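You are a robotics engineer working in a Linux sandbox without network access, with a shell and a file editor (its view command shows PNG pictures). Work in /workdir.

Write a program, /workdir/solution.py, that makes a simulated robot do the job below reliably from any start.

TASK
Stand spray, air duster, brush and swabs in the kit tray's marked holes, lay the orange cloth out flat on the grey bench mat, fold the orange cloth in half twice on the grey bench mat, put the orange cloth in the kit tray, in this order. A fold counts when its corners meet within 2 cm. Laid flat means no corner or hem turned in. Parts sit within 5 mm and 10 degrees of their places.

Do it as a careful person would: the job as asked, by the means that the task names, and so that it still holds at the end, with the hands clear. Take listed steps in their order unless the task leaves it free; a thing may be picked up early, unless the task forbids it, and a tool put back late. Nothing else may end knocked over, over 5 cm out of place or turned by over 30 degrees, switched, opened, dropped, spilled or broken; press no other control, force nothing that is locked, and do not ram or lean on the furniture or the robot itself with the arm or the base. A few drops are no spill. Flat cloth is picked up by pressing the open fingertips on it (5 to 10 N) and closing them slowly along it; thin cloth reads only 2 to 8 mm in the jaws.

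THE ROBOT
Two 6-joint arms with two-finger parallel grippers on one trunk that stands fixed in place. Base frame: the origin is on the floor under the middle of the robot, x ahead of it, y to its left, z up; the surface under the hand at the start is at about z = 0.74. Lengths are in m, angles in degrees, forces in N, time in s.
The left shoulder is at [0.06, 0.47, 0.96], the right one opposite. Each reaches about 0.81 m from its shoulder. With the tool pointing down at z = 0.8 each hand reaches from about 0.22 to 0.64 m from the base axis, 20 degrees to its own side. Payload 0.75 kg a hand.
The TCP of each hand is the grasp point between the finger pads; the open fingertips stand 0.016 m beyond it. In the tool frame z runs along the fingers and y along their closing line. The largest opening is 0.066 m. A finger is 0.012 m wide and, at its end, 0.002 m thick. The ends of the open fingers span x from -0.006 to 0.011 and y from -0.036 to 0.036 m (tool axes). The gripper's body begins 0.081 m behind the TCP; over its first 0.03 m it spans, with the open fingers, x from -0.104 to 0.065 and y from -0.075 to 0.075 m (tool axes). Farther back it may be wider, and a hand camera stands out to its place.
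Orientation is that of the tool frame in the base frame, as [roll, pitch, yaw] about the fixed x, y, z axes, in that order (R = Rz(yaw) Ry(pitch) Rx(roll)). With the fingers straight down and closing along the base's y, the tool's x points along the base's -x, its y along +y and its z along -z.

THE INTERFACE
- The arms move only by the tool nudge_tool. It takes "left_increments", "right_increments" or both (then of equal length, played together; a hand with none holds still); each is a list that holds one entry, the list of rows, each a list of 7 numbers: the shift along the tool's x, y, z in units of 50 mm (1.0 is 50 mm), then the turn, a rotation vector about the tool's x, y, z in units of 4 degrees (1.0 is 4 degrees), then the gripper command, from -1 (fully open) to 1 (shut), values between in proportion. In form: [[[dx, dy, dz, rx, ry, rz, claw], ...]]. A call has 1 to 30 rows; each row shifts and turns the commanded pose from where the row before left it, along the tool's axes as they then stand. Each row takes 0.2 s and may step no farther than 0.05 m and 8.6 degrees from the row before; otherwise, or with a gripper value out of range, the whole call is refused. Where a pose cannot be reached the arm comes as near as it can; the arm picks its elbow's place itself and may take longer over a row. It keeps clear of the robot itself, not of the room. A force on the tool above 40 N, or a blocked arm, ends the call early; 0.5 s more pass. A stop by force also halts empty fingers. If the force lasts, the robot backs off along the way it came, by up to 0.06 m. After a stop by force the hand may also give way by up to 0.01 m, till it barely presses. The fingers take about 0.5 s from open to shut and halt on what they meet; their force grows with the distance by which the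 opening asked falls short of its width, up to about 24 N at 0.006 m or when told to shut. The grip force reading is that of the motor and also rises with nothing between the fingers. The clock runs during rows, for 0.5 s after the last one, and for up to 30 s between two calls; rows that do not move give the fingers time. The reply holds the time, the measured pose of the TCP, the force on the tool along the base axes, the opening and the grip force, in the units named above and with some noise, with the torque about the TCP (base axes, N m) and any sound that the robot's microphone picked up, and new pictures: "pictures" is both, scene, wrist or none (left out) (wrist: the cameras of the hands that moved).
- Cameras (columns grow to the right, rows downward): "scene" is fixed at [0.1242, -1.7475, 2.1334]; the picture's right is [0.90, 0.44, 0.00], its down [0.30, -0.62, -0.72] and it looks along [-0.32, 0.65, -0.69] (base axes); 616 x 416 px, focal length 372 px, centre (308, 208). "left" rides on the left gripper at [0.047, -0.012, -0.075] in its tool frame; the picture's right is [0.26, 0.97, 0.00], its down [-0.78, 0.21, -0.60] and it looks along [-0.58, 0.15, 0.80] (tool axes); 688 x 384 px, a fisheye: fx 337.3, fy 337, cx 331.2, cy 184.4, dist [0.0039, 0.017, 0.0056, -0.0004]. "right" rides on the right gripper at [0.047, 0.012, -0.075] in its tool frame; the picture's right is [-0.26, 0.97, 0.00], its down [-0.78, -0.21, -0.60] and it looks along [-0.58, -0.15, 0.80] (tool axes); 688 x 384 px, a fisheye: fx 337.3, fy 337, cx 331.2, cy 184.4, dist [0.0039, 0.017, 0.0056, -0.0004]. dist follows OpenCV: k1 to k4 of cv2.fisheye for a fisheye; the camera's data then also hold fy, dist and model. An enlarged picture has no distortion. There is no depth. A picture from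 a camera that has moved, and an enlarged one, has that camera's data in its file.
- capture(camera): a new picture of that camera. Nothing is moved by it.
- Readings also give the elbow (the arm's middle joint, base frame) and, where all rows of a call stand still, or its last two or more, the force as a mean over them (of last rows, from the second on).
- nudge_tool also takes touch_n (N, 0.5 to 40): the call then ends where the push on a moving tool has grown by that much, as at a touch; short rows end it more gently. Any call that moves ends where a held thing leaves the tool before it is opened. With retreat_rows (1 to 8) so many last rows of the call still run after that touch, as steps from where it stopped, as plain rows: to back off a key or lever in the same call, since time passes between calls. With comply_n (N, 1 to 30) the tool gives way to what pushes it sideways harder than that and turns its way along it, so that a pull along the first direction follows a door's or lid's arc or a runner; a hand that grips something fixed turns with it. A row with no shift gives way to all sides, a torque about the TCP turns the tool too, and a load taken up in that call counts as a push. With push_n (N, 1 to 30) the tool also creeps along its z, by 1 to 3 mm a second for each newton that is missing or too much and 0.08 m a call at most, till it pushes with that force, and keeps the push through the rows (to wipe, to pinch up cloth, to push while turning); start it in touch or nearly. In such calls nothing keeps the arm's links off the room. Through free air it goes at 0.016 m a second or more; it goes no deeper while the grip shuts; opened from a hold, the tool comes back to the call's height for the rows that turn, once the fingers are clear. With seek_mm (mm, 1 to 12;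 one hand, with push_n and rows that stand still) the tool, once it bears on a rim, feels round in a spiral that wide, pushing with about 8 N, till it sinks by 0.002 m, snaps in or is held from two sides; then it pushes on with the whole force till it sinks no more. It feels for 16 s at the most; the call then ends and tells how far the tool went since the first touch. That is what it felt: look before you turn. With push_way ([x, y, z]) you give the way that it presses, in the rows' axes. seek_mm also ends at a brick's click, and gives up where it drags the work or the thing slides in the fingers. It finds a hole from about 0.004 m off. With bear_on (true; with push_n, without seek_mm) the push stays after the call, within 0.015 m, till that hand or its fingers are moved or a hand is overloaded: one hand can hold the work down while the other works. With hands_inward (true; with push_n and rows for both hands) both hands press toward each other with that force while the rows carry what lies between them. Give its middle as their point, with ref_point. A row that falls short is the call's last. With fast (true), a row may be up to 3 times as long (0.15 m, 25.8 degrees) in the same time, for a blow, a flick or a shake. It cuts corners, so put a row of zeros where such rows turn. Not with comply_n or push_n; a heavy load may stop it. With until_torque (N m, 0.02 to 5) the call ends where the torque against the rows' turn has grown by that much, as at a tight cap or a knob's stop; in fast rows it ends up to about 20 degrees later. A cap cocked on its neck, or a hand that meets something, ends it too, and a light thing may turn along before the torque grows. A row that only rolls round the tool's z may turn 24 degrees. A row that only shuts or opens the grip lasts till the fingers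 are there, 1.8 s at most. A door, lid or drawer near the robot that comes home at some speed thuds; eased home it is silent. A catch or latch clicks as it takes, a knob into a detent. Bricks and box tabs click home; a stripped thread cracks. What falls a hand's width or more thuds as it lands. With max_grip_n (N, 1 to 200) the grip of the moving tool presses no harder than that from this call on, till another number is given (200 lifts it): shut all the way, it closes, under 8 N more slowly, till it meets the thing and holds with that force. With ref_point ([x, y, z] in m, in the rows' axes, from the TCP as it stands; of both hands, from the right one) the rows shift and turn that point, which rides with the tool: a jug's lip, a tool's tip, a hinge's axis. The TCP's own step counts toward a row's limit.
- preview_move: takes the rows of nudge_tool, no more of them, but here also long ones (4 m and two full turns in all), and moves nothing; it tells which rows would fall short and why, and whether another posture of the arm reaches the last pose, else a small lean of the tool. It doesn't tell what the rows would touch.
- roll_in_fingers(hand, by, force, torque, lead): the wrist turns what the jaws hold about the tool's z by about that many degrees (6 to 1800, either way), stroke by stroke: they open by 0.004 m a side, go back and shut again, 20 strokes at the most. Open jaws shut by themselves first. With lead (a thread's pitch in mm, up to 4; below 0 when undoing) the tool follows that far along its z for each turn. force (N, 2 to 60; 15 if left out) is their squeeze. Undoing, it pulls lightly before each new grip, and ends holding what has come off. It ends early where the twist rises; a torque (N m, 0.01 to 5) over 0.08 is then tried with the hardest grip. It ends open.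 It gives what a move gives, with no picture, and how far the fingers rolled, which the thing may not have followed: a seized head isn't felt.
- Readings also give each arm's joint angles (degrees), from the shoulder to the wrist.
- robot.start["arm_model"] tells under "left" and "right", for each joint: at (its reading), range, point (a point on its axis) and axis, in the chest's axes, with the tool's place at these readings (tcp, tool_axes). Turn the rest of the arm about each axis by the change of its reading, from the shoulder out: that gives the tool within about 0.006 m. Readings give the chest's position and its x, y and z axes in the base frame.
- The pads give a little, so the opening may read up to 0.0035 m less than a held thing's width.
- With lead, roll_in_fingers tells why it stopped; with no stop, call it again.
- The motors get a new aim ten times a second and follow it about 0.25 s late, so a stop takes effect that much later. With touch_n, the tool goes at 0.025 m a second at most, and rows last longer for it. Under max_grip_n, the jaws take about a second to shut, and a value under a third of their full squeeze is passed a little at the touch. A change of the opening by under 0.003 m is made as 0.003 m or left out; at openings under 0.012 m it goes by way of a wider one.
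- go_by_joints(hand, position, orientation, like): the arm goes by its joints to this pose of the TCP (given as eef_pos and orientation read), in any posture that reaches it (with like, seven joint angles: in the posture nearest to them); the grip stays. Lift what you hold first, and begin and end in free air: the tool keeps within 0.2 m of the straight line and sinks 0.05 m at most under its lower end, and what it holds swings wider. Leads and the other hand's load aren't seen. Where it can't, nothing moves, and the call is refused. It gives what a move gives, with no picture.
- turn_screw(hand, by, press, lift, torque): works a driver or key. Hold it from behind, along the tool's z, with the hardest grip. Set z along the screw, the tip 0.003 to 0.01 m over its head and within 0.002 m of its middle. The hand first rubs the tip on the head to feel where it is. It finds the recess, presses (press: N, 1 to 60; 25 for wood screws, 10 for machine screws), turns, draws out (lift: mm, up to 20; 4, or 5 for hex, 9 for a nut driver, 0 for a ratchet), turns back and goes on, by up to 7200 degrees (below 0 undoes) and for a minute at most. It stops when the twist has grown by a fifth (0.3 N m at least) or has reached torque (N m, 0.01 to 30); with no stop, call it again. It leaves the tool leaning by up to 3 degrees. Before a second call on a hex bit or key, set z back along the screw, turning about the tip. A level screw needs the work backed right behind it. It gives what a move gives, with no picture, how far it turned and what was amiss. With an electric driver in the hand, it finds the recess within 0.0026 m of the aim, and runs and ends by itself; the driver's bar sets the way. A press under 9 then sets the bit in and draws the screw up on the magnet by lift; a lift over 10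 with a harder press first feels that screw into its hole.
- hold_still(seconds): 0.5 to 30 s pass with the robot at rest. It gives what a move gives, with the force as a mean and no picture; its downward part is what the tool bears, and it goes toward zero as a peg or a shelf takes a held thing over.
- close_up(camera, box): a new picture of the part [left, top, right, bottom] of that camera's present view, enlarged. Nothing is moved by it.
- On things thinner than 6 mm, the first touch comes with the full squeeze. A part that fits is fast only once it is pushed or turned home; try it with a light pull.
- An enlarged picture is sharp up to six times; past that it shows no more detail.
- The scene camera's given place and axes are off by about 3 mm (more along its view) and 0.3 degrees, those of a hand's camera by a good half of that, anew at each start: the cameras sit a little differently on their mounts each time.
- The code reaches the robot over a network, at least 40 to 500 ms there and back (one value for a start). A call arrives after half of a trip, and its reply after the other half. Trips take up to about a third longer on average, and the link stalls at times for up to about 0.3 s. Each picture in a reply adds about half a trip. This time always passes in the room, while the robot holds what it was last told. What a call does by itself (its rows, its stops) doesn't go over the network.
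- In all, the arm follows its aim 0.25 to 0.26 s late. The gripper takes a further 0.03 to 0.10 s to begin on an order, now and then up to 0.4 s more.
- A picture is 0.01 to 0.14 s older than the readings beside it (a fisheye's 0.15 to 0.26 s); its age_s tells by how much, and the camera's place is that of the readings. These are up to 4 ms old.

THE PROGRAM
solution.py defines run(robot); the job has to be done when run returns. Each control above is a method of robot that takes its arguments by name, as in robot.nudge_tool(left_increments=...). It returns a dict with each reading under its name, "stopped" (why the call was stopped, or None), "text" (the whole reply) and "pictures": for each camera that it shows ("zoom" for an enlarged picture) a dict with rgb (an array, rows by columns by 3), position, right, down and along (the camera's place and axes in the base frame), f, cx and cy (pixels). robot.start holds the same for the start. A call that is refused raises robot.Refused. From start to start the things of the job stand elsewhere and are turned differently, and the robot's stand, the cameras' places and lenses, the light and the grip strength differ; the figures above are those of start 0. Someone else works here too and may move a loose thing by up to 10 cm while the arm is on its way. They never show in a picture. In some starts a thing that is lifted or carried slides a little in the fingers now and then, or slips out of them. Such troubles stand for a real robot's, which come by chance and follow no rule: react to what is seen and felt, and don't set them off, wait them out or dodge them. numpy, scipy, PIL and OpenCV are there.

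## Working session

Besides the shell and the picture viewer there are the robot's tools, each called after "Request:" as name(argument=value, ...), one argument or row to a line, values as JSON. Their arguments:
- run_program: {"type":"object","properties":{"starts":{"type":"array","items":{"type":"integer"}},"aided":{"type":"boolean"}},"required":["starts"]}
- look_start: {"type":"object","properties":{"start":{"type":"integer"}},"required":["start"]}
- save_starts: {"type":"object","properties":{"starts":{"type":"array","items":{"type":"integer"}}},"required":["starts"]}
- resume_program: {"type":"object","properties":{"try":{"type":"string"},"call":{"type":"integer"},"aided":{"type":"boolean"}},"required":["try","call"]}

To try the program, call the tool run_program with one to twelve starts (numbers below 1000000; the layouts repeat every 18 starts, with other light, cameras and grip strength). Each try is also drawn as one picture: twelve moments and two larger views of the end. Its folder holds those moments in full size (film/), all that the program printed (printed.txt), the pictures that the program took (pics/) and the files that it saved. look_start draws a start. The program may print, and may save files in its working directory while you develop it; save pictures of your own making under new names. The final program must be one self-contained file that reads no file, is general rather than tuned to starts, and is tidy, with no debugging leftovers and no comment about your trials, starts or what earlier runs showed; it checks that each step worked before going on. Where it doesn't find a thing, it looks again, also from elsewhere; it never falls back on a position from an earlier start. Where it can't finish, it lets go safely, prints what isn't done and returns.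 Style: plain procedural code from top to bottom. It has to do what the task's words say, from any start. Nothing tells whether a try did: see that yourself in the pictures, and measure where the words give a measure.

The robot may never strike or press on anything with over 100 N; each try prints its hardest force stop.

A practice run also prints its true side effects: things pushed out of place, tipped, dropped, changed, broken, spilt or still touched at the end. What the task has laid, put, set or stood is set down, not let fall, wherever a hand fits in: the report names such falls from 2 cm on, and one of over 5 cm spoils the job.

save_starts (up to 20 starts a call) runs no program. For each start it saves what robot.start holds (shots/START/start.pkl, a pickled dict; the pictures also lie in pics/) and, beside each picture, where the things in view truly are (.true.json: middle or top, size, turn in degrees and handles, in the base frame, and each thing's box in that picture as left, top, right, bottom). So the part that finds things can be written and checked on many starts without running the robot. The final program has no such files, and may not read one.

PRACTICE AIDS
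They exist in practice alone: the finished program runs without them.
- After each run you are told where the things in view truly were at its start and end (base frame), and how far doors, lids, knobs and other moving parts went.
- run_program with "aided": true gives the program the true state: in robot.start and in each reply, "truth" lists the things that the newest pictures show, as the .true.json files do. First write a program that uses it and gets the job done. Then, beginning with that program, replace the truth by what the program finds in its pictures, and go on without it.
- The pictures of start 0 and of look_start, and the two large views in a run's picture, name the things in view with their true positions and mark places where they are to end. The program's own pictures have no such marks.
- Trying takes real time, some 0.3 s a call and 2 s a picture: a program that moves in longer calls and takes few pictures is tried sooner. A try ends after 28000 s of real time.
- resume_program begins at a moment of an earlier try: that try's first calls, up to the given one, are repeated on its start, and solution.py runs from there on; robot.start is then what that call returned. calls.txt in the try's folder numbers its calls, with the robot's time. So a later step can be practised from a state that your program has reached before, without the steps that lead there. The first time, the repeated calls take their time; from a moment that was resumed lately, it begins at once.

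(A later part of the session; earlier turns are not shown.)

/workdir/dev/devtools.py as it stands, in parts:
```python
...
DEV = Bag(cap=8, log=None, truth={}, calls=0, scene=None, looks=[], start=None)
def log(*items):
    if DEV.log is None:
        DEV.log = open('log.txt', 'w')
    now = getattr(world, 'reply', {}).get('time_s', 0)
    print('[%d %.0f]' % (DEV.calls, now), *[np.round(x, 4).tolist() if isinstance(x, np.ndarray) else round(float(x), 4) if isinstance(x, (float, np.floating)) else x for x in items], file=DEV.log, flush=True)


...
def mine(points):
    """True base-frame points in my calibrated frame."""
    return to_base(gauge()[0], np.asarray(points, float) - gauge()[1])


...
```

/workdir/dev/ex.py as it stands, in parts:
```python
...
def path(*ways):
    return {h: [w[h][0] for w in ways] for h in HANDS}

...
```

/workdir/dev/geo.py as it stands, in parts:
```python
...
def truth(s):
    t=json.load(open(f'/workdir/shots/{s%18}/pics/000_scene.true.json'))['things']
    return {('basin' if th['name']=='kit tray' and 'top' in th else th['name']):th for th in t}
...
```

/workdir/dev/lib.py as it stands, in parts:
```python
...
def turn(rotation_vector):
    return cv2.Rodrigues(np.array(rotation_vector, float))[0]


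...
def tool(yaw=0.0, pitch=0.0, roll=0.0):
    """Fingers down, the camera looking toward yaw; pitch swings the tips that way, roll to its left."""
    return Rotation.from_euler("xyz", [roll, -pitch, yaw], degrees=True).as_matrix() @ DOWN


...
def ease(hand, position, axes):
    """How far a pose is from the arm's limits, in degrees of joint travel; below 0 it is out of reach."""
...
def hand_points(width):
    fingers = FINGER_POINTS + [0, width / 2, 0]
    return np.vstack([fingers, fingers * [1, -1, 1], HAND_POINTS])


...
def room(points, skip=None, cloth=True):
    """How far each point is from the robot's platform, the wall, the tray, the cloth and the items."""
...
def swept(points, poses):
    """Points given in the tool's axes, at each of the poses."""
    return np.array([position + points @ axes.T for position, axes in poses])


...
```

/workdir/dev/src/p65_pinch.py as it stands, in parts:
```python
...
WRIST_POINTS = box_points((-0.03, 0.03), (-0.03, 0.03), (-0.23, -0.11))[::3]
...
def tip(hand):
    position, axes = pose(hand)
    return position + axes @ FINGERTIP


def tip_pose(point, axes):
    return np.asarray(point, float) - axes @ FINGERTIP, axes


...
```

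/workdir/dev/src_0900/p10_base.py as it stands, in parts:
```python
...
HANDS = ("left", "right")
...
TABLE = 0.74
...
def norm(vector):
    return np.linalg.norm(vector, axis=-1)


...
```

```bash
cd /workdir && cat dev/src/p65*.py && cat dev/src/p80*.py && cat dev/e30.py
```

```text
# ---------------------------------------------------------------- handling cloth
# Here a hand's place is that of its fingertips, with the tool's axes.

FINGERTIP = np.array([0.0035, 0, TIP])
WRIST_POINTS = box_points((-0.03, 0.03), (-0.03, 0.03), (-0.23, -0.11))[::3]
ABOVE_ALL = 0.90
PINCH = 0.045


def tip(hand):
    position, axes = pose(hand)
    return position + axes @ FINGERTIP


def tip_pose(point, axes):
    return np.asarray(point, float) - axes @ FINGERTIP, axes


def leaning(hand, point, axes):
    """The pose with the fingertips at a point and the tool leant toward the shoulder no more than reach asks."""
    hinge = np.cross(unit(at_height(point - SHOULDER[hand], 0)), UP)
    options = []
    for lean in np.radians(sorted(range(-30, 76, 2), key=lambda angle: abs(angle - 0.1))):
        goal = tip_pose(point, turn(hinge * lean) @ axes)
        options.append((ease(hand, *goal), goal))
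        if options[-1][0] > 2:
            break
    return max(options, key=lambda option: option[0])[1]


def glide(paths, step=0.035, rest=0):
    """Takes the fingertips of one hand or both through lists of places, leaning the tools as reach asks."""
    last = {hand: (tip(hand), pose(hand)[1]) for hand in paths}
    poses = {hand: [] for hand in paths}
    for goals in zip(*paths.values()):
        goals = {hand: (np.asarray(point, float), axes) for hand, (point, axes) in zip(paths, goals)}
        count = 1 + int(max(max(norm(point - last[hand][0]) / (1.9 * step),
                                norm(tool_angles(hand, axes) - tool_angles(hand, last[hand][1])) / 14)
                            for hand, (point, axes) in goals.items()))
        for hand, goal in goals.items():
            poses[hand] += [leaning(hand, *each) for each in between(hand, last[hand], goal, np.arange(1, count + 1) / count)]
        last = goals
    for _ in range(4):
        stopped = move(poses, step, rest)
        if not stopped:
            return
        # Cloth that shifts in the jaws ends a call, though it may well be held still.
        if "left the tool" not in stopped:
            break
        done = np.argmin(sum(norm([position - pose(hand)[0] for position, _ in path]) for hand, path in poses.items()))
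        poses = {hand: path[done:] for hand, path in poses.items()}
    raise Missed(stopped)


def hands_gap(left, right):
    clouds = [swept(np.vstack([hand_points(0.03)[::2], WRIST_POINTS]), [each])[0] for each in (left, right)]
    return norm(clouds[0][:, None] - clouds[1]).min()


def watching(hand, centre, distance):
    """A place from which the hand's camera has a point in the middle of what the fingers leave free."""
    hinge = np.cross(unit(at_height(centre - SHOULDER[hand], 0) - [0.1, 0, 0]), UP)
    for lean in range(14, 50, 2):
        axes = turn(hinge * np.radians(lean)) @ tool(-10 * SIDE[hand])
        position = centre - axes @ (CAMERA + [-0.1 * distance, 0, distance])
        if ease(hand, position, axes) > 3:
            break
    return position + axes @ FINGERTIP, axes


def watch(centre, distance, hands=HANDS):
    """Pictures of a place on the bench from above."""
    paths = {}
    for hand in hands:
        world.jaws[hand] = OPEN
        paths[hand] = [(at_height(tip(hand), max(tip(hand)[2], ABOVE_ALL)), pose(hand)[1]),
                       watching(hand, at_height(centre, TABLE) + [0, 0.045 * SIDE[hand], 0], distance)]
    glide(paths, 0.045, rest=2)
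    return [look(hand, OVERVIEW) for hand in hands]


def see_cloth(centre, layers=1, distance=0.47):
    """The cloth's silhouette; where it isn't wholly in view, the hands look from elsewhere too."""
    views = []
    for places in (STOCK_LOOKS, SURVEY[1:5], SECOND_SURVEY):
        DEV.tag = "layers%d" % layers  #DEV
        views += watch(centre, distance)
        DEV.tag = ""  #DEV
        shape = silhouette(views, TABLE + 0.004 * layers)
        if shape is None:
            views += look_round(places)
            shape = silhouette(views, TABLE + 0.004 * layers)
        if shape is not None:
            report(shape)  #DEV
            if shape.whole or places is SECOND_SURVEY:
                return shape
            centre, distance = shape.middle, 0.5
    raise Failed("the orange cloth was not found")


def bear_down(hands, newtons):
    """Lowers the fingertips until they press with about this force."""
    for _ in range(12):
        rows = {}
        for hand in hands:
            short = newtons - force(hand)[2]
            if short > 0.2 * newtons:
                position, axes = world.command[hand]
                way = UP + 0.5 * unit(at_height(position - SHOULDER[hand], 0)) * (short > 2.5 and force(hand)[2] > 2.5)
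                rows[hand] = [(position - way * min(0.004, short * 0.0006), axes, world.jaws[hand])]
        if not rows:
            return
        send(rows)


def hover(goals, z):
    """Brings the fingertips to just over their places, from straight above."""
    paths = {}
    for hand, (point, axes) in goals.items():
        level = max(tip(hand)[2], z + 0.02) if norm((tip(hand) - point)[:2]) < 0.07 else ABOVE_ALL
        paths[hand] = [(at_height(tip(hand), max(tip(hand)[2], level)), pose(hand)[1]),
                       (at_height(point, min(level, ABOVE_ALL)), axes), (at_height(point, min(level, z + 0.05)), axes)]
    glide(paths, 0.04)
    poses = {hand: tip_pose(at_height(point, z), axes) for hand, (point, axes) in goals.items()}
    stopped = move({hand: [(position + 0.008 * UP, axes)] for hand, (position, axes) in poses.items()}, 0.02)
    if stopped or move({hand: [(position + (position - pose(hand)[0]) * [1, 1, 0], axes)]
                        for hand, (position, axes) in poses.items()}, 0.02):
        raise Missed("the way down to the cloth is blocked")


def shut(hands, push, drift=np.zeros(3)):
    """Shuts the jaws slowly while they press on the cloth; the tool drifts by this much for each metre that they close."""
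    for _ in range(4):
        bear_down(hands, push)
        width = max(opening(hand) for hand in hands)
        widths = [*np.arange(width - 0.005, 0.011, -0.005), 0.0]
        if not send({hand: [(world.command[hand][0] + drift * max(width - max(each, 0.012), 0), world.command[hand][1], each)
                            for each in widths] for hand in hands}):
            return


def holds_cloth(hand):
    return 0.0012 < opening(hand) < 0.03


def pinch(goals, width=PINCH, push=9, layers=1):
    """Pinches up the cloth at the given places and lifts it a little."""
    for more in range(3):
        for hand in goals:
            world.jaws[hand] = min(width + 0.007 * more, OPEN)
        hover(goals, TABLE + 0.006 * layers)
        bear_down(goals, push + 2 * more)
        log("down", [(hand, (tip(hand) - at_height(goals[hand][0], TABLE)) * 1000, force(hand)[2]) for hand in goals])  #DEV
        shut(goals, push + 2 * more)
        glide({hand: [(tip(hand) + 0.025 * UP, axes)] for hand, (_, axes) in goals.items()}, 0.012)
        log("pinched", [opening(hand) for hand in goals])  #DEV
        goals = {hand: goal for hand, goal in goals.items() if not holds_cloth(hand)}
        if not goals:
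            return
    raise Missed("the cloth could not be pinched")


def unpinch(hands, width=0.035):
    """Opens the jaws gently and draws them back off the cloth."""
    for hand in hands:
        world.jaws[hand] = max(opening(hand), 0.008)
    set_jaws({hand: width for hand in hands}, rows=round(width / 0.007))
    glide({hand: [(tip(hand) - 0.05 * pose(hand)[1][:, 2] + 0.01 * UP, pose(hand)[1])] for hand in hands}, 0.015)


def stroke(plan, width, layers=1, step=0.04):
    """Slides the fingertips of one hand or both from a start to an end, pressing lightly. They stay down."""
    for hand in plan:
        world.jaws[hand] = width
    hover({hand: (start, axes) for hand, (start, _, axes) in plan.items()}, TABLE + 0.003 * (layers + 1))
    for _ in range(10):
        bear_down(plan, 4)
        paths = {}
        log("stroke", [(((end - tip(hand))[:2] * 1000).round(1).tolist(), round(float(tip(hand)[2]) * 1000, 1), float(force(hand)[2])) for hand, (_, end, _) in plan.items()], truth_now() if layers > 1 else "")  #DEV
        for hand, (start, end, _) in plan.items():
            way, rest = unit(end - start), at_height(end - tip(hand), 0)
            if rest @ way > 0.1 * norm(end - start):
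                position, axes = true_pose(hand, *world.command[hand])
                shift = way * min(rest @ way + 0.001, step) + 0.7 * (rest - way * (rest @ way))
                paths[hand] = [(position + shift + np.clip(force(hand)[2] - 6, 0, 5) * 0.0006 * UP, axes)]
        if not paths or move(paths, 0.01):
            return


def drop_cloth():
    """Lowers whatever cloth is still held as far as there is room, and lets go of it."""
    for hand in HANDS:
        if world.jaws[hand] == 0:
            for drop in np.arange(tip(hand)[2] - TABLE - 0.03, 0, -0.02):
                goal = leaning(hand, tip(hand) - drop * UP, pose(hand)[1])
                if ease(hand, *goal) > 0 and route_margin(hand, [pose(hand), goal], hand_points(OPEN), None) > -0.01:
                    move({hand: [goal]}, 0.02)
                    break
    set_jaws({hand: max(world.jaws[hand], PINCH) for hand in HANDS}, rows=3)


def feasible(hand, poses, width):
    """Whether a hand with this opening can take these poses, clear of everything but the cloth."""
    return (min(ease(hand, position + lift * UP, axes) for position, axes in poses for lift in (0, 0.02)) > 3
            and room(swept(np.vstack([hand_points(width), WRIST_POINTS]), poses)).min() > 0.012)


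def pinches(hand, shape, point, hem):
    """Ways to pinch the cloth close to a point of its outline, the best first: those that close across the hem."""
    near = level_grid(point[:2] - 0.06, point[:2] + 0.06, TABLE, CELL).reshape(-1, 3)
    found = []
    for yaw in np.arange(-165, 166, 15) - 45 * SIDE[hand]:
        half = heading(yaw + 90) * PINCH / 2
        fits = near[np.minimum(depth_in(shape, near + half), depth_in(shape, near - half)) > 0.009]
        if not len(fits):
            continue
        centre = fits[np.argmin(norm(fits - point))]
        for pitch in (0, 10, -10, 20, -20, 30, 40):
            goal = tip_pose(centre, tool(yaw, pitch))
            if feasible(hand, [goal], PINCH + 0.01):
                cost = (norm(centre - point) + 0.025 * (heading(yaw + 90) @ unit(hem)) ** 2 + 0.0001 * abs(pitch - 5)
                        + 0.00008 * max(0, abs(yaw + 45 * SIDE[hand]) - 60))
                found.append(Bag(cost=cost, point=centre, yaw=yaw, axes=goal[1], tips=(centre + half, centre - half)))
                break
    return sorted(found, key=lambda each: each.cost)


def carry_cloth(frame, way, holds, step=0.03, rest=0):
    """Takes both hands along a frame's x, one to each side.

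    A row of the way: x, z, half their span, and the pitch of both or of each.
    """
    glide({hand: [(to_base(frame, (x, SIDE[hand] * half, z)),
                   turn(UP * frame[2]) @ turn((0, -np.radians(pitch[-index]), 0)) @ holds[hand])
                  for x, z, half, *pitch in way] for index, hand in enumerate(HANDS)}, step, rest)
    log("carried", [opening(hand) for hand in HANDS], [(tip(hand) * 1000).round().astype(int).tolist() for hand in HANDS], truth_now())  #DEV


# ---------------------------------------------------------------- the job

def fold_cloth(shape):
    """Lays the cloth out and folds it twice, beginning anew where a fold isn't true. Returns its silhouette."""
    for _ in range(6):
        world.done = len(ITEMS)
        shape = lay_out(shape)
        world.done += 1
        log("FLAT")  #DEV
        try:
            shape = fold_first(shape)
            if folded_once(shape):
                log("FOLDED1")  #DEV
                shape = fold_second(shape)
                if on_mat(shape) and folded_twice(shape):
                    log("FOLDED2")  #DEV
                    world.done += 1
                    return shape
        except Missed as trouble:
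            log("MISSED", trouble)  #DEV
            drop_cloth()
            shape = see_cloth(work_centre())
    raise Failed("the orange cloth could not be folded")


def put_cloth_away():
    world.heap = []
    park(*HANDS)
    shape = draw_into_tray(fold_cloth(see_cloth(work_centre())), heading(225))
    log("END", shape is not None and in_tray(shape), shape is not None and folded_twice(shape))  #DEV
    world.done += 1


def let_go_of_all():
    for hand in list(world.held):
        put_down(hand)
        world.jaws[hand] = OPEN
        move({hand: [pose(hand)]}, rest=3)
    drop_cloth()


def run(robot):
    robot = Spy(robot)  #DEV
    begin(robot)
    steps = ["stand the %s in its hole" % name for name in ITEMS]
    steps += ["lay the cloth out flat", "fold it twice", "put it in the kit tray"]
    try:
        take_stock(calibrate())
        log('calibrated', world.debug, world.mat, world.tray); pickle.dump((world.error, world.mat, world.tray, world.cast), open('cal.pkl', 'wb'))  #DEV
        for name in ITEMS:
            stand_item(name)
            world.done += 1
        log('ITEMS DONE')  #DEV
        put_cloth_away()
    except (Failed, robot.Refused) as trouble:
        log('FAILED', trouble)  #DEV
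        print("Stopped because %s. Not done: %s." % (trouble, "; ".join(steps[world.done:])))
        let_go_of_all()
    park(*HANDS)
def peek(shape, tag):
    DEV.tag = tag
    corner = four_corners(shape).corners[2]
    for yaw, pitch in ((-135, 0), (-135, 25)):
        axes = tool(yaw, pitch)
        world.jaws['left'] = OPEN
        position = corner - 0.03 * heading(45) - axes @ (CAMERA + [-0.05, 0, 0.2])
        log('ease', ease('left', position, axes))
        glide({'left': [(position + axes @ FINGERTIP, axes)]}, 0.04, rest=2)
        look('left', WIDE)
    DEV.tag = ''


def run(robot):
    resumed(robot)
    stock()
    shape = see_cloth((0.45, 0.04), 3, 0.34)
    peek(shape, 'before')
    corners = four_corners(shape).corners
    along = unit(corners[1:3].sum(0) - corners[::3].sum(0))
    across = np.cross(UP, along)
    holds = {hand: turn(UP * np.radians(bearing(along))) @ tool(90 * SIDE[hand], -pitch) for hand, pitch in zip(HANDS, (10, 18))}
    starts = {hand: corners[::3].mean(0) + 0.06 * along + SIDE[hand] * 0.05 * across for hand in HANDS}
    stroke({hand: (starts[hand], starts[hand] - 0.022 * along, holds[hand]) for hand in HANDS}, 0.02, 4, 0.01)
    glide({hand: [(tip(hand) + 0.05 * UP, holds[hand])] for hand in HANDS}, 0.02)
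    shape = see_cloth((0.45, 0.04), 3, 0.34)
    peek(shape, 'after')
    shape = draw_into_tray(shape, heading(225))
```

```bash
cd /workdir && cat dev/src/p60*.py dev/src/p20*.py && cat dev/devtools.py
```

```text
# ---------------------------------------------------------------- seeing the cloth

CLOTH = 0.315
CELL = 0.002
OVERVIEW = (40, 0, 630, 60)


def silhouette(views, z):
    """The cloth's outline at a height, anticlockwise and a cell apart, with how far inside it each cell is; or None."""
    reach = np.add(MAT_HALF, 0.1)
    grid = level_grid(world.mat[:2] - reach, world.mat[:2] + reach, z, CELL)
    votes, seen = cloth_votes(views, grid)
    mask = cv2.morphologyEx((votes > 0.7).astype(np.uint8), cv2.MORPH_OPEN, np.ones((3, 3)))
    contours = cv2.findContours(mask, cv2.RETR_EXTERNAL, cv2.CHAIN_APPROX_NONE)[0]
    contour = max(contours, key=cv2.contourArea, default=None)
    if contour is None or cv2.contourArea(contour) * CELL ** 2 < 0.002:
        return None
    mask = cv2.drawContours(np.zeros_like(mask), [contour], -1, 1, -1)
    points = gaussian_filter1d(grid[contour[:, 0, 1], contour[:, 0, 0]], 0.8, axis=0, mode="wrap")
    if np.cross(points, np.roll(points, -1, 0))[:, 2].sum() < 0:
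        points = points[::-1]
    lengths = np.cumsum(norm(points - np.roll(points, 1, 0)))
    outline = np.column_stack([np.interp(np.arange(0, lengths[-1], CELL), lengths, part, period=lengths[-1])
                               for part in (*points.T[:2], np.full(len(points), TABLE))])
    return Bag(outline=outline, origin=grid[0, 0], depth=cv2.distanceTransform(mask, cv2.DIST_L2, 5) * CELL,
               middle=at_height(grid[mask > 0].mean(0), TABLE), cover=mask.sum() * (CELL / CLOTH) ** 2,
               whole=seen[cv2.dilate(mask, np.ones((7, 7))) > 0].all(), z=z)


def depth_in(shape, points):
    return sample(shape.depth, (points - shape.origin)[..., 1::-1] / CELL)


def bends(shape, arm):
    """By how many degrees the outline turns left at each point, between stretches of this length."""
    ahead, behind = (np.roll(shape.outline, -way * round(arm / CELL), 0) - shape.outline for way in (1, -1))
    return np.degrees(np.arctan2(np.cross(ahead, behind)[:, 2], -(ahead * behind).sum(1)))


def squareness(shape):
    """How much each point of the outline is like a corner of the cloth lying flat, from 0 to 1."""
    return np.exp(-sum(((bends(shape, arm) - angle) / 30) ** 2 for arm, angle in ((0.014, 80), (0.04, 87))))


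def likely_hems(shape):
    """Stretches of the outline that may be hems, the likeliest first: their two ends and their length."""
    bend, square, count = bends(shape, 0.018), squareness(shape), len(shape.outline)
    tips = np.flatnonzero((bend > 40) & (bend == maximum_filter1d(bend, 21, mode="wrap")))
    stretches = [(first, last, 0.0) for first, last in permutations(tips, 2)]
    stretches += [(tip - back, tip - back + 100, 0.03) for tip in tips for back in (0, 100)]
    hems = []
    for first, last, doubt in stretches:
        ends = np.array([first, last]) % count
        chord, arc = norm(np.subtract(*shape.outline[ends])), (last - first) % count * CELL
        if 0.1 < chord < CLOTH + 0.03 and arc < CLOTH + 0.07:
            score = chord - 0.7 * (arc - chord) - 3 * max(chord - CLOTH - 0.008, 0) + 0.03 * square[ends].sum() - doubt
            hems.append(Bag(score=score, ends=shape.outline[ends], length=min(arc + 0.015, CLOTH)))
    return sorted(hems, key=lambda hem: -hem.score)


def four_corners(shape):
    """The outline as a quadrangle, from the near right corner on: corners, sides, and how it departs from them."""
    angle = (cv2.minAreaRect(shape.outline[:, :2].astype(np.float32))[2] + 45) % 90 - 45
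    indices = [np.argmax(shape.outline @ heading(angle + way)) for way in (225, 315, 45, 135)]
    corners = shape.outline[indices]
    sides = np.roll(corners, -1, 0) - corners
    bulges = [np.cross(np.roll(shape.outline, -first, 0)[:(last - first) % len(shape.outline) + 1] - corner, unit(side))[:, 2]
              for first, last, corner, side in zip(indices, np.roll(indices, -1), corners, sides)]
    return Bag(corners=corners, turned=angle, sides=norm(sides), diagonals=norm(corners[:2] - corners[2:]),
               bends=maximum_filter1d(bends(shape, 0.016), 5, mode="wrap")[indices],
               dent=-min(map(min, bulges)), bulge=max(map(max, bulges)))


# ---------------------------------------------------------------- moving

def reading(hand):
    axes = Rotation.from_euler("xyz", world.reply[hand + "_orientation"], degrees=True).as_matrix()
    return np.array(world.reply[hand + "_eef_pos"], float), axes


def pose(hand):
    return true_pose(hand, *reading(hand))


def opening(hand):
    return world.reply[hand + "_width"]


def force(hand):
    return np.array(world.reply.get(hand + "_mean force", world.reply[hand + "_wrist_force"]), float)


def claw(width):
    return float(np.clip(1 - 2 * width / OPEN, -1, 1))


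def send(rows, **options):
    """Plays rows of (position, axes, opening) in motor terms. Returns why it stopped, or None."""
    for first in range(0, len(next(iter(rows.values()))), 30):
        increments = {}
        for hand, poses in rows.items():
            steps = []
            for position, axes, width in poses[first:first + 30]:
                last_position, last_axes = world.command[hand]
                shift = last_axes.T @ (position - last_position) / 0.05
                twist = Rotation.from_matrix(last_axes.T @ axes).as_rotvec(degrees=True) / 4
                steps.append([*map(float, shift), *map(float, twist), claw(width)])
                world.command[hand], world.jaws[hand] = (position, axes), width
            increments[hand + "_increments"] = [steps]
        world.reply = world.robot.nudge_tool(**increments, **options)
        stopped = world.reply["stopped"]
        if stopped or "out of reach" in world.reply["text"]:
            for hand in rows:
                world.command[hand] = reading(hand)
                if not stopped:
                    recommand(hand, *reading(hand))
            return stopped or "out of reach"
    return None


def recommand(hand, position, axes):
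    """Makes the commanded pose known again by asking for a pose close by as a whole."""
    try:
        world.reply = world.robot.go_by_joints(
            hand=hand, position=position.tolist(), like=list(world.reply[hand + "_joint angles"]),
            orientation=Rotation.from_matrix(axes).as_euler("xyz", degrees=True).tolist())
        world.command[hand] = reading(hand) if world.reply["stopped"] else (position, axes)
    except world.robot.Refused:
        world.command[hand] = reading(hand)


def move(paths, step=0.035, rest=0, **options):
    """Takes one hand or both through lists of true poses, leg by leg together, in straight lines."""
    rows = {hand: [] for hand in paths}
    last = dict(world.command)
    for leg in range(max(len(path) for path in paths.values())):
        goals = {hand: path[min(leg, len(path) - 1)] for hand, path in paths.items()}
        goals = {hand: motor_pose(hand, np.asarray(goal[0], float), goal[1]) for hand, goal in goals.items()}
        count = 1
        for hand, goal in goals.items():
            yaw, pitch, roll = abs(tool_angles(hand, goal[1]) - tool_angles(hand, last[hand][1]))
            count = max(count, int(np.ceil(norm(goal[0] - last[hand][0]) / step)),
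                        int(np.ceil((np.hypot(yaw, pitch) + roll) / min(8.0, 3 + 150 * step))))
        for hand, goal in goals.items():
            rows[hand] += [(*row, world.jaws[hand])
                           for row in between(hand, last[hand], goal, np.arange(1, count + 1) / count)]
        last.update(goals)
    return send({hand: poses + poses[-1:] * rest for hand, poses in rows.items()}, **options)


def settle(goals, within=0.001, tries=4):
    """Takes up the joints' friction until the hands are at their goals."""
    for _ in range(tries):
        rows = {}
        for hand, (position, axes) in goals.items():
            wanted, now = motor_pose(hand, np.asarray(position, float), axes), reading(hand)
            shift, twist = wanted[0] - now[0], turn_between(now[1], wanted[1])
            if norm(shift) > within or norm(twist) > 10 * within:
                shift *= min(1, 0.02 / norm(shift))
                twist *= min(1, 0.05 / max(norm(twist), 1e-9))
                position, axes = world.command[hand]
                rows[hand] = [(position + shift, turn(twist) @ axes, world.jaws[hand])]
        if not rows or send(rows):
            return


def press(hand, newtons, widths, **options):
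    """Presses straight down while the jaws go through these openings. Call rise() afterwards."""
    down = [float(part) for part in pose(hand)[1].T @ -UP]
    stopped = send({hand: [(*world.command[hand], width) for width in widths]}, push_n=newtons, push_way=down, **options)
    if not stopped:
        world.command[hand] = reading(hand)[0] - 0.002 * newtons * UP, world.command[hand][1]
    return stopped


def rise(hand, goal, step=0.015):
    """Moves off after pressing, which leaves the commanded pose unknown, and makes it known again."""
    stopped = move({hand: [goal]}, step)
    position, axes = motor_pose(hand, *goal)
    if not stopped and norm(position - reading(hand)[0]) < 0.04:
        recommand(hand, position, axes)
    return stopped


def set_jaws(widths, rows=1, rest=0, **options):
    """Opens or shuts the jaws of one hand or both over some rows."""
    return send({hand: [(*world.command[hand], value) for value in
                        [*np.linspace(world.jaws[hand], width, rows + 1)[1:], *[width] * rest]]
                 for hand, width in widths.items()}, **options)



# ================================================================ DEV TOOLS
import os, pickle, time
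np.set_printoptions(suppress=True, linewidth=200, precision=4)
DEV = Bag(cap=8, log=None, truth={}, calls=0, scene=None, looks=[], start=None)


def log(*items):
    if DEV.log is None:
        DEV.log = open('log.txt', 'w')
    now = getattr(world, 'reply', {}).get('time_s', 0)
    print('[%d %.0f]' % (DEV.calls, now), *[np.round(x, 4).tolist() if isinstance(x, np.ndarray) else round(float(x), 4) if isinstance(x, (float, np.floating)) else x for x in items], file=DEV.log, flush=True)


class Spy:
    def __init__(self, robot):
        self.inner, self.start, self.Refused = robot, robot.start, robot.Refused
        self.note(robot.start)
        if 'truth' in robot.start and 'kit tray' not in DEV.truth:
            self.note(robot.capture(camera='scene'))
        DEV.start = int(os.getcwd().rsplit('start', 1)[1].split('_')[0]) if 'start' in os.getcwd() else -1
        DEV.scene = robot.start.get('pictures', {}).get('scene')
        if DEV.scene is None:
            DEV.scene = robot.capture(camera='scene')['pictures']['scene']

    def note(self, reply):
        for thing in reply.get('truth', []):
            DEV.truth['basin' if thing['name'] == 'kit tray' and 'top' in thing else thing['name']] = thing

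    def __getattr__(self, name):
        def call(**kw):
            reply = getattr(self.inner, name)(**kw)
            DEV.calls += 1
            self.note(reply)
            if reply.get('stopped'):
                log('STOP', reply['stopped'])
            if name in ('nudge_tool', 'go_by_joints'):
                extra = [l for l in reply['text'].split('\n') if not l.startswith(('left_', 'right_', 'time_s', 'chest', 'stopped', 'truth', 'stops so far')) and 'joints allow' not in l]
                if extra: log('TEXT', ' | '.join(extra)[:400])
            if name == 'close_up':
                picture = reply['pictures']['zoom']
                state = {k: getattr(world, k, None) for k in ('error', 'mat', 'tray', 'filled', 'cast', 'places', 'held')}
                os.makedirs('looks', exist_ok=True)
                with open('looks/%04d_%s.pkl' % (DEV.calls, kw['camera']), 'wb') as f:
                    pickle.dump(dict(camera=kw['camera'], picture={k: v for k, v in picture.items() if k != 'rgb'},
                                     png=cv2.imencode('.png', np.asarray(picture['rgb'])[..., ::-1], [cv2.IMWRITE_PNG_COMPRESSION, 1])[1],
                                     reply={k: v for k, v in world.reply.items() if k not in ('pictures', 'text', 'truth')},
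                                     state=state, truth=dict(DEV.truth), tag=getattr(DEV, 'tag', '')), f)
            return reply
        return call


def gauge():
    if not hasattr(DEV, 'gauge') or getattr(DEV, 'offline', False):
        DEV.gauge = (world.tray[0], world.tray[1], world.mat[2]), at_height(DEV.truth['kit tray']['centre'], 0) - [0, 0.0012, 0]
    return DEV.gauge


def mine(points):
    """True base-frame points in my calibrated frame."""
    return to_base(gauge()[0], np.asarray(points, float) - gauge()[1])


def theirs(points):
    return to_frame(gauge()[0], points) + gauge()[1]


def film(centre=(0.42, 0.0, 0.88), half=0.28, tag=''):
    s = DEV.scene
    d = np.array(centre) - s['position']; z = d @ s['along']
    u, v = s['cx'] + s['f'] * (d @ s['right']) / z, s['cy'] + s['f'] * (d @ s['down']) / z
    w = s['f'] * half / z
    DEV.tag = tag
    world.robot.close_up(camera='scene', box=[float(max(0, u - w * 1.48)), float(max(0, v - w)), float(min(616, u + w * 1.48)), float(min(416, v + w))])
    DEV.tag = ''
    t = DEV.truth.get('orange cloth')
    if t and world.tray is not None:
        log(tag, 'cloth', np.round(mine(t['own_corners']), 3), t['lies_open'], t['top_z'])


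def cached_calibration():
    name = '/workdir/dev/cache/%d.pkl' % DEV.start
    if os.path.exists(name):
        world.error, world.mat, world.tray, world.cast = pickle.load(open(name, 'rb'))
        return None
    views = calibrate()
    log('calibrated', world.debug, world.mat, world.tray)
    pickle.dump((world.error, world.mat, world.tray, world.cast), open('cal.pkl', 'wb'))
    return views


def resumed(robot):
    begin(Spy(robot))
    cached_calibration()
    for hand in HANDS:
        world.jaws[hand] = opening(hand) if opening(hand) > 0.012 else 0.0
        recommand(hand, *reading(hand))


def truth_now():
    t = DEV.truth.get('orange cloth')
    return (np.round(mine(t['own_corners']) * 1000).astype(int).tolist(), t['lies_open'], t['top_z']) if t else None


def report(shape):
    if shape is None: return log('REPORT none')
    q = four_corners(shape); t = DEV.truth.get('orange cloth'); mm = lambda v: np.round(np.asarray(v) * 1000).astype(int).tolist()
    log('SEEN cover %.2f' % shape.cover, 'mid', mm(shape.middle[:2]), 'sides', mm(q.sides), 'diag', mm(q.diagonals), 'bends', q.bends.round().astype(int), 'dent', mm(q.dent), 'bulge', mm(q.bulge), 'turn %.0f' % q.turned, '' if shape.whole else 'PART')
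    if t:
        c = mine(t['own_corners'])
        log('  TRUE', t['lies_open'], 'top', t['top_z'], 'sides', mm(norm((c - np.roll(c, -1, 0))[:, :2])), 'diag', mm(norm((c[:2] - c[2:])[:, :2])), mm(c), 'SPREAD %d' % mm(norm(c[:, None, :2] - c[:, :2]).max()) if t['lies_open'] < 0.36 else '')


def stock():
    world.filled = set(ITEMS)
    world.places = {name: (hole_point(name, TRAY_FLOOR), UP) for name in ITEMS}
```

```bash
cd /workdir && cat >> dev/devtools.py <<'EOF'


def pat(tag=''):
    t = DEV.truth.get('orange cloth')
    c = mine(t['own_corners']) * 1000
    if not hasattr(DEV, 'order'): DEV.order = list(range(4))
    c = c[DEV.order]
    m = c.mean(0)
    log('PAT', tag, 'K', m.round().astype(int).tolist(), 'x', (c - m)[:, 0].round().astype(int).tolist(), 'y', (c - m)[:, 1].round().astype(int).tolist(), 'z', (c[:, 2] - TABLE * 1000).round().astype(int).tolist(),
        'SPREAD %d' % norm(c[:, None, :2] - c[:, :2]).max(), t['lies_open'], t['top_z'], 'tips', [(tip(h) * 1000).round().astype(int).tolist() for h in HANDS])


def variant():
    name = '/workdir/dev/queue.txt'
    items = open(name).read().split('\n')
    open(name, 'w').write('\n'.join(items[1:]))
    log('VARIANT', items[0])
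    return eval(items[0])
EOF
cat dev/off.py | head -40; cat dev/an39.py | head -40; grep -n "carried\|held\|SPREAD\|swept\|drawn" runs/057_start4/log.txt | cut -c1-330; grep -n "def tool\b\|def tool(" -A8 dev/src/p10_base.py; grep -n "def ease" -A28 dev/src/p*.py | cut -d- -f3- | head -60
```

```text
import os, sys, glob, pickle
os.system('cd /workdir && python3 dev/build.py dev/lib.py')
sys.path.insert(0, '/workdir/dev')
from lib import *
import lib
from mont import mont
DEV.offline = True
def raw(f):
    d = pickle.load(open(f, 'rb')); d['picture']['rgb'] = cv2.imdecode(d['png'], 1)[..., ::-1].copy(); return d
def load_view(f, state=None):
    d = raw(f)
    st = d['state']
    if state is not None: st = dict(st, error=state[0], mat=state[1], tray=state[2])
    if st.get('cast') is None: st.pop('cast', 0)
    for k, v in st.items(): setattr(world, k, v)
    world.reply = d['reply']; DEV.truth = d['truth']
    v = make_view(d['camera'], d['picture']); v.name = os.path.basename(f)[:-4]; v.raw = d['picture']['rgb']; v.tag = d['tag']
    return v
def hand_looks(run):
    return [f for f in sorted(glob.glob('/workdir/runs/%s/looks/*.pkl' % run)) if 'scene' not in f]
def survey_views(run):
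    st = pickle.load(open('/workdir/runs/%s/cal.pkl' % run, 'rb'))
    V = [load_view(f, st) for f in hand_looks(run)[:14]]
    world.cast = {hand: np.median([mat_colour(view) for view in V if view.hand == hand], 0) for hand in HANDS}
    return V
def bgr(v): return np.ascontiguousarray(v.raw[..., ::-1])
def dots(im, v, P, col=(0, 0, 255), r=1):
    for u in project(v, np.asarray(P).reshape(-1, 3)):
        if abs(u).max() < 5000: cv2.circle(im, (int(round(u[0] * 16)), int(round(u[1] * 16))), int(r * 16), col, -1, cv2.LINE_AA, 4)
TRUE = {'spray': 'screen spray bottle', 'air duster': 'air duster can', 'brush': 'keyboard brush', 'swabs': 'swab tube'}
import sys; sys.path.insert(0,'/workdir/dev')
from an34 import *
holds={'left':tool(-90,10),'right':tool(-90,-20)}
for fr in ((0.50,0.04,0),(0.53,0.04,0),(0.48,0.12,0)):
    print(fr)
    show(fr,[(0.085,0.92,.068,35,25),(0.085,0.92,.068,55,35),(0.085,0.92,.068,75,45),(0.05,0.885,.068,75,40),(0.0,0.84,.068,70,35),(-.045,.795,.068,60,30),(-.08,.772,.068,52,25)],holds)
16:[36 472] held [0.006, 0.0082] [[405, 114, 744], [403, -20, 750]] ([[265, 131, 756], [266, 130, 749], [549, 121, 743], [545, 128, 746]], 0.46, 0.779)
17:[37 475] carried [0.0053, 0.0082] [[395, 114, 910], [393, -20, 906]] ([[368, 123, 777], [370, 119, 769], [410, 123, 764], [419, 130, 779]], 0.12, 0.929)
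18:[38 478] carried [0.0053, 0.0077] [[556, 105, 909], [557, -28, 907]] ([[546, 113, 773], [550, 112, 766], [578, 114, 765], [583, 119, 780]], 0.11, 0.929)
20:[41 482] carried [0.0053, 0.0079] [[377, 106, 770], [376, -32, 758]] ([[499, 115, 743], [519, 105, 743], [523, 105, 748], [518, 114, 754]], 0.26, 0.785)
22:[46 493]   TRUE 0.27 top 0.769 sides [22, 5, 11, 19] diag [27, 9] [[499, 115, 743], [519, 105, 743], [524, 105, 748], [518, 114, 754]] SPREAD 27
24:[58 509] swept 0.0096 [26.1997, 25.5936, 7.8778] ([[499, 115, 743], [519, 105, 743], [520, 103, 748], [514, 108, 757]], 0.25, 0.775)
25:[59 516] drawn 0.0089 ([[292, -211, 747], [312, -201, 747], [321, -202, 752], [314, -204, 761]], 0.24, 0.787)
28:[64 527]   TRUE 0.26 top 0.783 sides [23, 8, 6, 24] diag [30, 3] [[292, -211, 747], [312, -201, 747], [320, -201, 752], [314, -203, 761]] SPREAD 30
109:def tool(yaw=0.0, pitch=0.0, roll=0.0):
110-    """Fingers down, the camera looking toward yaw; pitch swings the tips that way, roll to its left."""
111-    return Rotation.from_euler("xyz", [roll, -pitch, yaw], degrees=True).as_matrix() @ DOWN
112-
113-
114-def tool_angles(hand, axes):
115-    """Yaw, pitch and roll of the tool, the yaw within the range of the hand's wrist."""
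116-    roll, pitch, yaw = Rotation.from_matrix(axes @ DOWN).as_euler("xyz", degrees=True)
117-    middle = -45 * SIDE[hand]
dev/src/p10_base.py:187:def ease(hand, position, axes):
    """How far a pose is from the arm's limits, in degrees of joint travel; below 0 it is out of reach."""
    arm = posture(hand, np.asarray(position, float), axes)
    if arm.reach > UPPER_ARM + FOREARM:
        return -20 - 1000 * (arm.reach - UPPER_ARM - FOREARM)
    room = np.minimum(arm.angles - JOINT_RANGE[:, 0], JOINT_RANGE[:, 1] - arm.angles)
    return min(room[1], (room[[0, 3, 4, 5]] - 6).min(), (arm.angles[2] - 20) / 2, arm.angles[4] - 15)
```

```bash
cd /workdir && cat dev/an34.py; cat > dev/an40.py <<'EOF'
import sys; sys.path.insert(0,'/workdir/dev')
from an34 import *
for x in (0.30,0.34,0.38,0.42,0.46):
  for y in (-0.03,0.03,0.10):
    print('right',x,y,[(yaw,[round(float(ease('right',*tip_pose((x,y,0.752),turn((0,-np.radians(p),0))@tool(yaw,-20))))) for p in (0,10,20,30,40)]) for yaw in (-90,-75,-60)])
for x in (0.30,0.34,0.38,0.42,0.46):
  for y in (0.10,0.16,0.23):
    print('left',x,y,[round(float(ease('left',*tip_pose((x,y,0.752),turn((0,-np.radians(p),0))@tool(-90,10))))) for p in (0,10,20,30,40,50)], [round(float(room(swept(np.vstack([hand_points(0.035), WRIST_POINTS]), [tip_pose((x,y,0.752),turn((0,-np.radians(p),0))@tool(-90,10))])).min())*1000) for p in (20,30,40,50)])
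EOF
python3 dev/an40.py
```

```text
import sys; sys.path.insert(0,'/workdir/dev')
from off import *
world.error={h:np.zeros(17) for h in HANDS}
def show(frame,way,holds):
    for x,z,half,pl,pr in way:
        out=[];P=[]
        for hand,pitch in zip(HANDS,(pl,pr)):
            p=to_base(frame,(x,SIDE[hand]*half,z)); ax=turn(UP*frame[2])@turn((0,-np.radians(pitch),0))@holds[hand]
            g=tip_pose(p,ax); l=leaning(hand,p,ax); P.append(l)
            pts=swept(np.vstack([hand_points(0.035),WRIST_POINTS]),[l])[0]
            plat=np.maximum(pts[:,0]-PLATFORM_FRONT,np.maximum(pts[:,2]-PLATFORM_Z[1],PLATFORM_Z[0]-pts[:,2])).min()
            out.append('%s %s ease %3.0f leaned %2.0f J %s low %.3f plat %.3f'%(hand[0],p[:2].round(2),ease(hand,*g),np.degrees(norm(turn_between(ax,l[1]))),posture(hand,*l).angles[3:].round(),pts[:,2].min(),plat))
        print('x %.3f z %.3f p %d %d'%(x,z,pl,pr),' | '.join(out),'gap %.3f'%hands_gap(*P))
if __name__=='__main__':
  for ll,lr in ((10,18),(10,24),(15,20)):
    holds={'left':tool(-90,ll),'right':tool(-90,-lr)}
    print('leans',ll,lr)
    for y in (0.06,0.13):
      show((0.42,y,0),[(0,0.745,.066,0,0)],holds)
      for phi in (0,20):
        show((0.48,y-0.01,np.radians(phi)),[(0.085,0.92,.068,10,10),(0.05,0.885,.068,20,15),(-.055,.795,.068,40,15),(-.1,.772,.068,55,15)],holds)
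right 0.3 -0.03 [(-90, [15, 4, -6, 4, 14]), (-75, [21, 11, 2, -2, 9]), (-60, [29, 18, 9, 4, -6])]
right 0.3 0.03 [(-90, [21, 12, -8, 8, 15]), (-75, [25, 18, 10, -6, 10]), (-60, [22, 25, 17, 12, -1])]
right 0.3 0.1 [(-90, [15, 12, -3, 0, 18]), (-75, [13, 16, 18, 5, -8]), (-60, [8, 13, 16, 18, 13])]
right 0.34 -0.03 [(-90, [19, 8, 0, 1, 11]), (-75, [26, 14, 4, -6, 6]), (-60, [26, 22, 12, 4, -6])]
right 0.34 0.03 [(-90, [23, 15, 2, 7, 12]), (-75, [21, 21, 12, 5, 3]), (-60, [17, 21, 20, 13, 8])]
right 0.34 0.1 [(-90, [11, 15, 4, -7, 12]), (-75, [7, 12, 15, 12, -7]), (-60, [1, 8, 12, 15, 16])]
right 0.38 -0.03 [(-90, [23, 12, 2, -1, 7]), (-75, [25, 19, 8, 0, 3]), (-60, [21, 25, 16, 6, 3])]
right 0.38 0.03 [(-90, [19, 19, 10, -4, 10]), (-75, [16, 20, 16, 9, -7]), (-60, [12, 17, 21, 15, 11])]
right 0.38 0.1 [(-90, [4, 10, 11, -6, 5]), (-75, [-3, 6, 11, 13, 1]), (-60, [-32, -1, 7, 11, 13])]
right 0.42 -0.03 [(-90, [22, 16, 5, -5, 4]), (-75, [20, 24, 12, 2, 1]), (-60, [16, 21, 20, 9, 3])]
right 0.42 0.03 [(-90, [14, 18, 13, -5, 8]), (-75, [10, 15, 19, 11, -4]), (-60, [4, 11, 16, 18, 11])]
right 0.42 0.1 [(-90, [-25, 3, 8, 3, -5]), (-75, [-39, -5, 5, 9, 10]), (-60, [-56, -35, -2, 6, 9])]
right 0.46 -0.03 [(-90, [17, 21, 9, 0, 1]), (-75, [13, 19, 16, 5, -6]), (-60, [8, 15, 20, 13, 4])]
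right 0.46 0.03 [(-90, [6, 13, 16, 7, 5]), (-75, [-1, 9, 14, 14, 7]), (-60, [-31, 2, 10, 15, 13])]
right 0.46 0.1 [(-90, [-49, -28, 1, 5, -7]), (-75, [-64, -41, -21, 3, 6]), (-60, [-82, -59, -37, -5, 3])]Traceback (most recent call last):
  File "/workdir/dev/an40.py", line 8, in <module>
    print('left',x,y,[round(float(ease('left',*tip_pose((x,y,0.752),turn((0,-np.radians(p),0))@tool(-90,10))))) for p in (0,10,20,30,40,50)], [round(float(room(swept(np.vstack([hand_points(0.035), WRIST_POINTS]), [tip_pose((x,y,0.752),turn((0,-np.radians(p),0))@tool(-90,10))])).min())*1000) for p in (20,30,40,50)])
                                                                                                                                                           ~~~~^^^^^^^^^^^^^^^^^^^^^^^^^^^^^^^^^^^^^^^^^^^^^^^^^^^^^^^^^^^^^^^^^^^^^^^^^^^^^^^^^^^^^^^^^^^^^^^^^^^^^^^^^^^^^^^^^^^^^^^
  File "/workdir/dev/lib.py", line 959, in room
    tray = box_distance(to_frame(world.tray, points), (*np.negative(TRAY_HALF), 0), (*TRAY_HALF, RACK_TOP))
                                 ^^^^^^^^^^
AttributeError: 'types.SimpleNamespace' object has no attribute 'tray'
```

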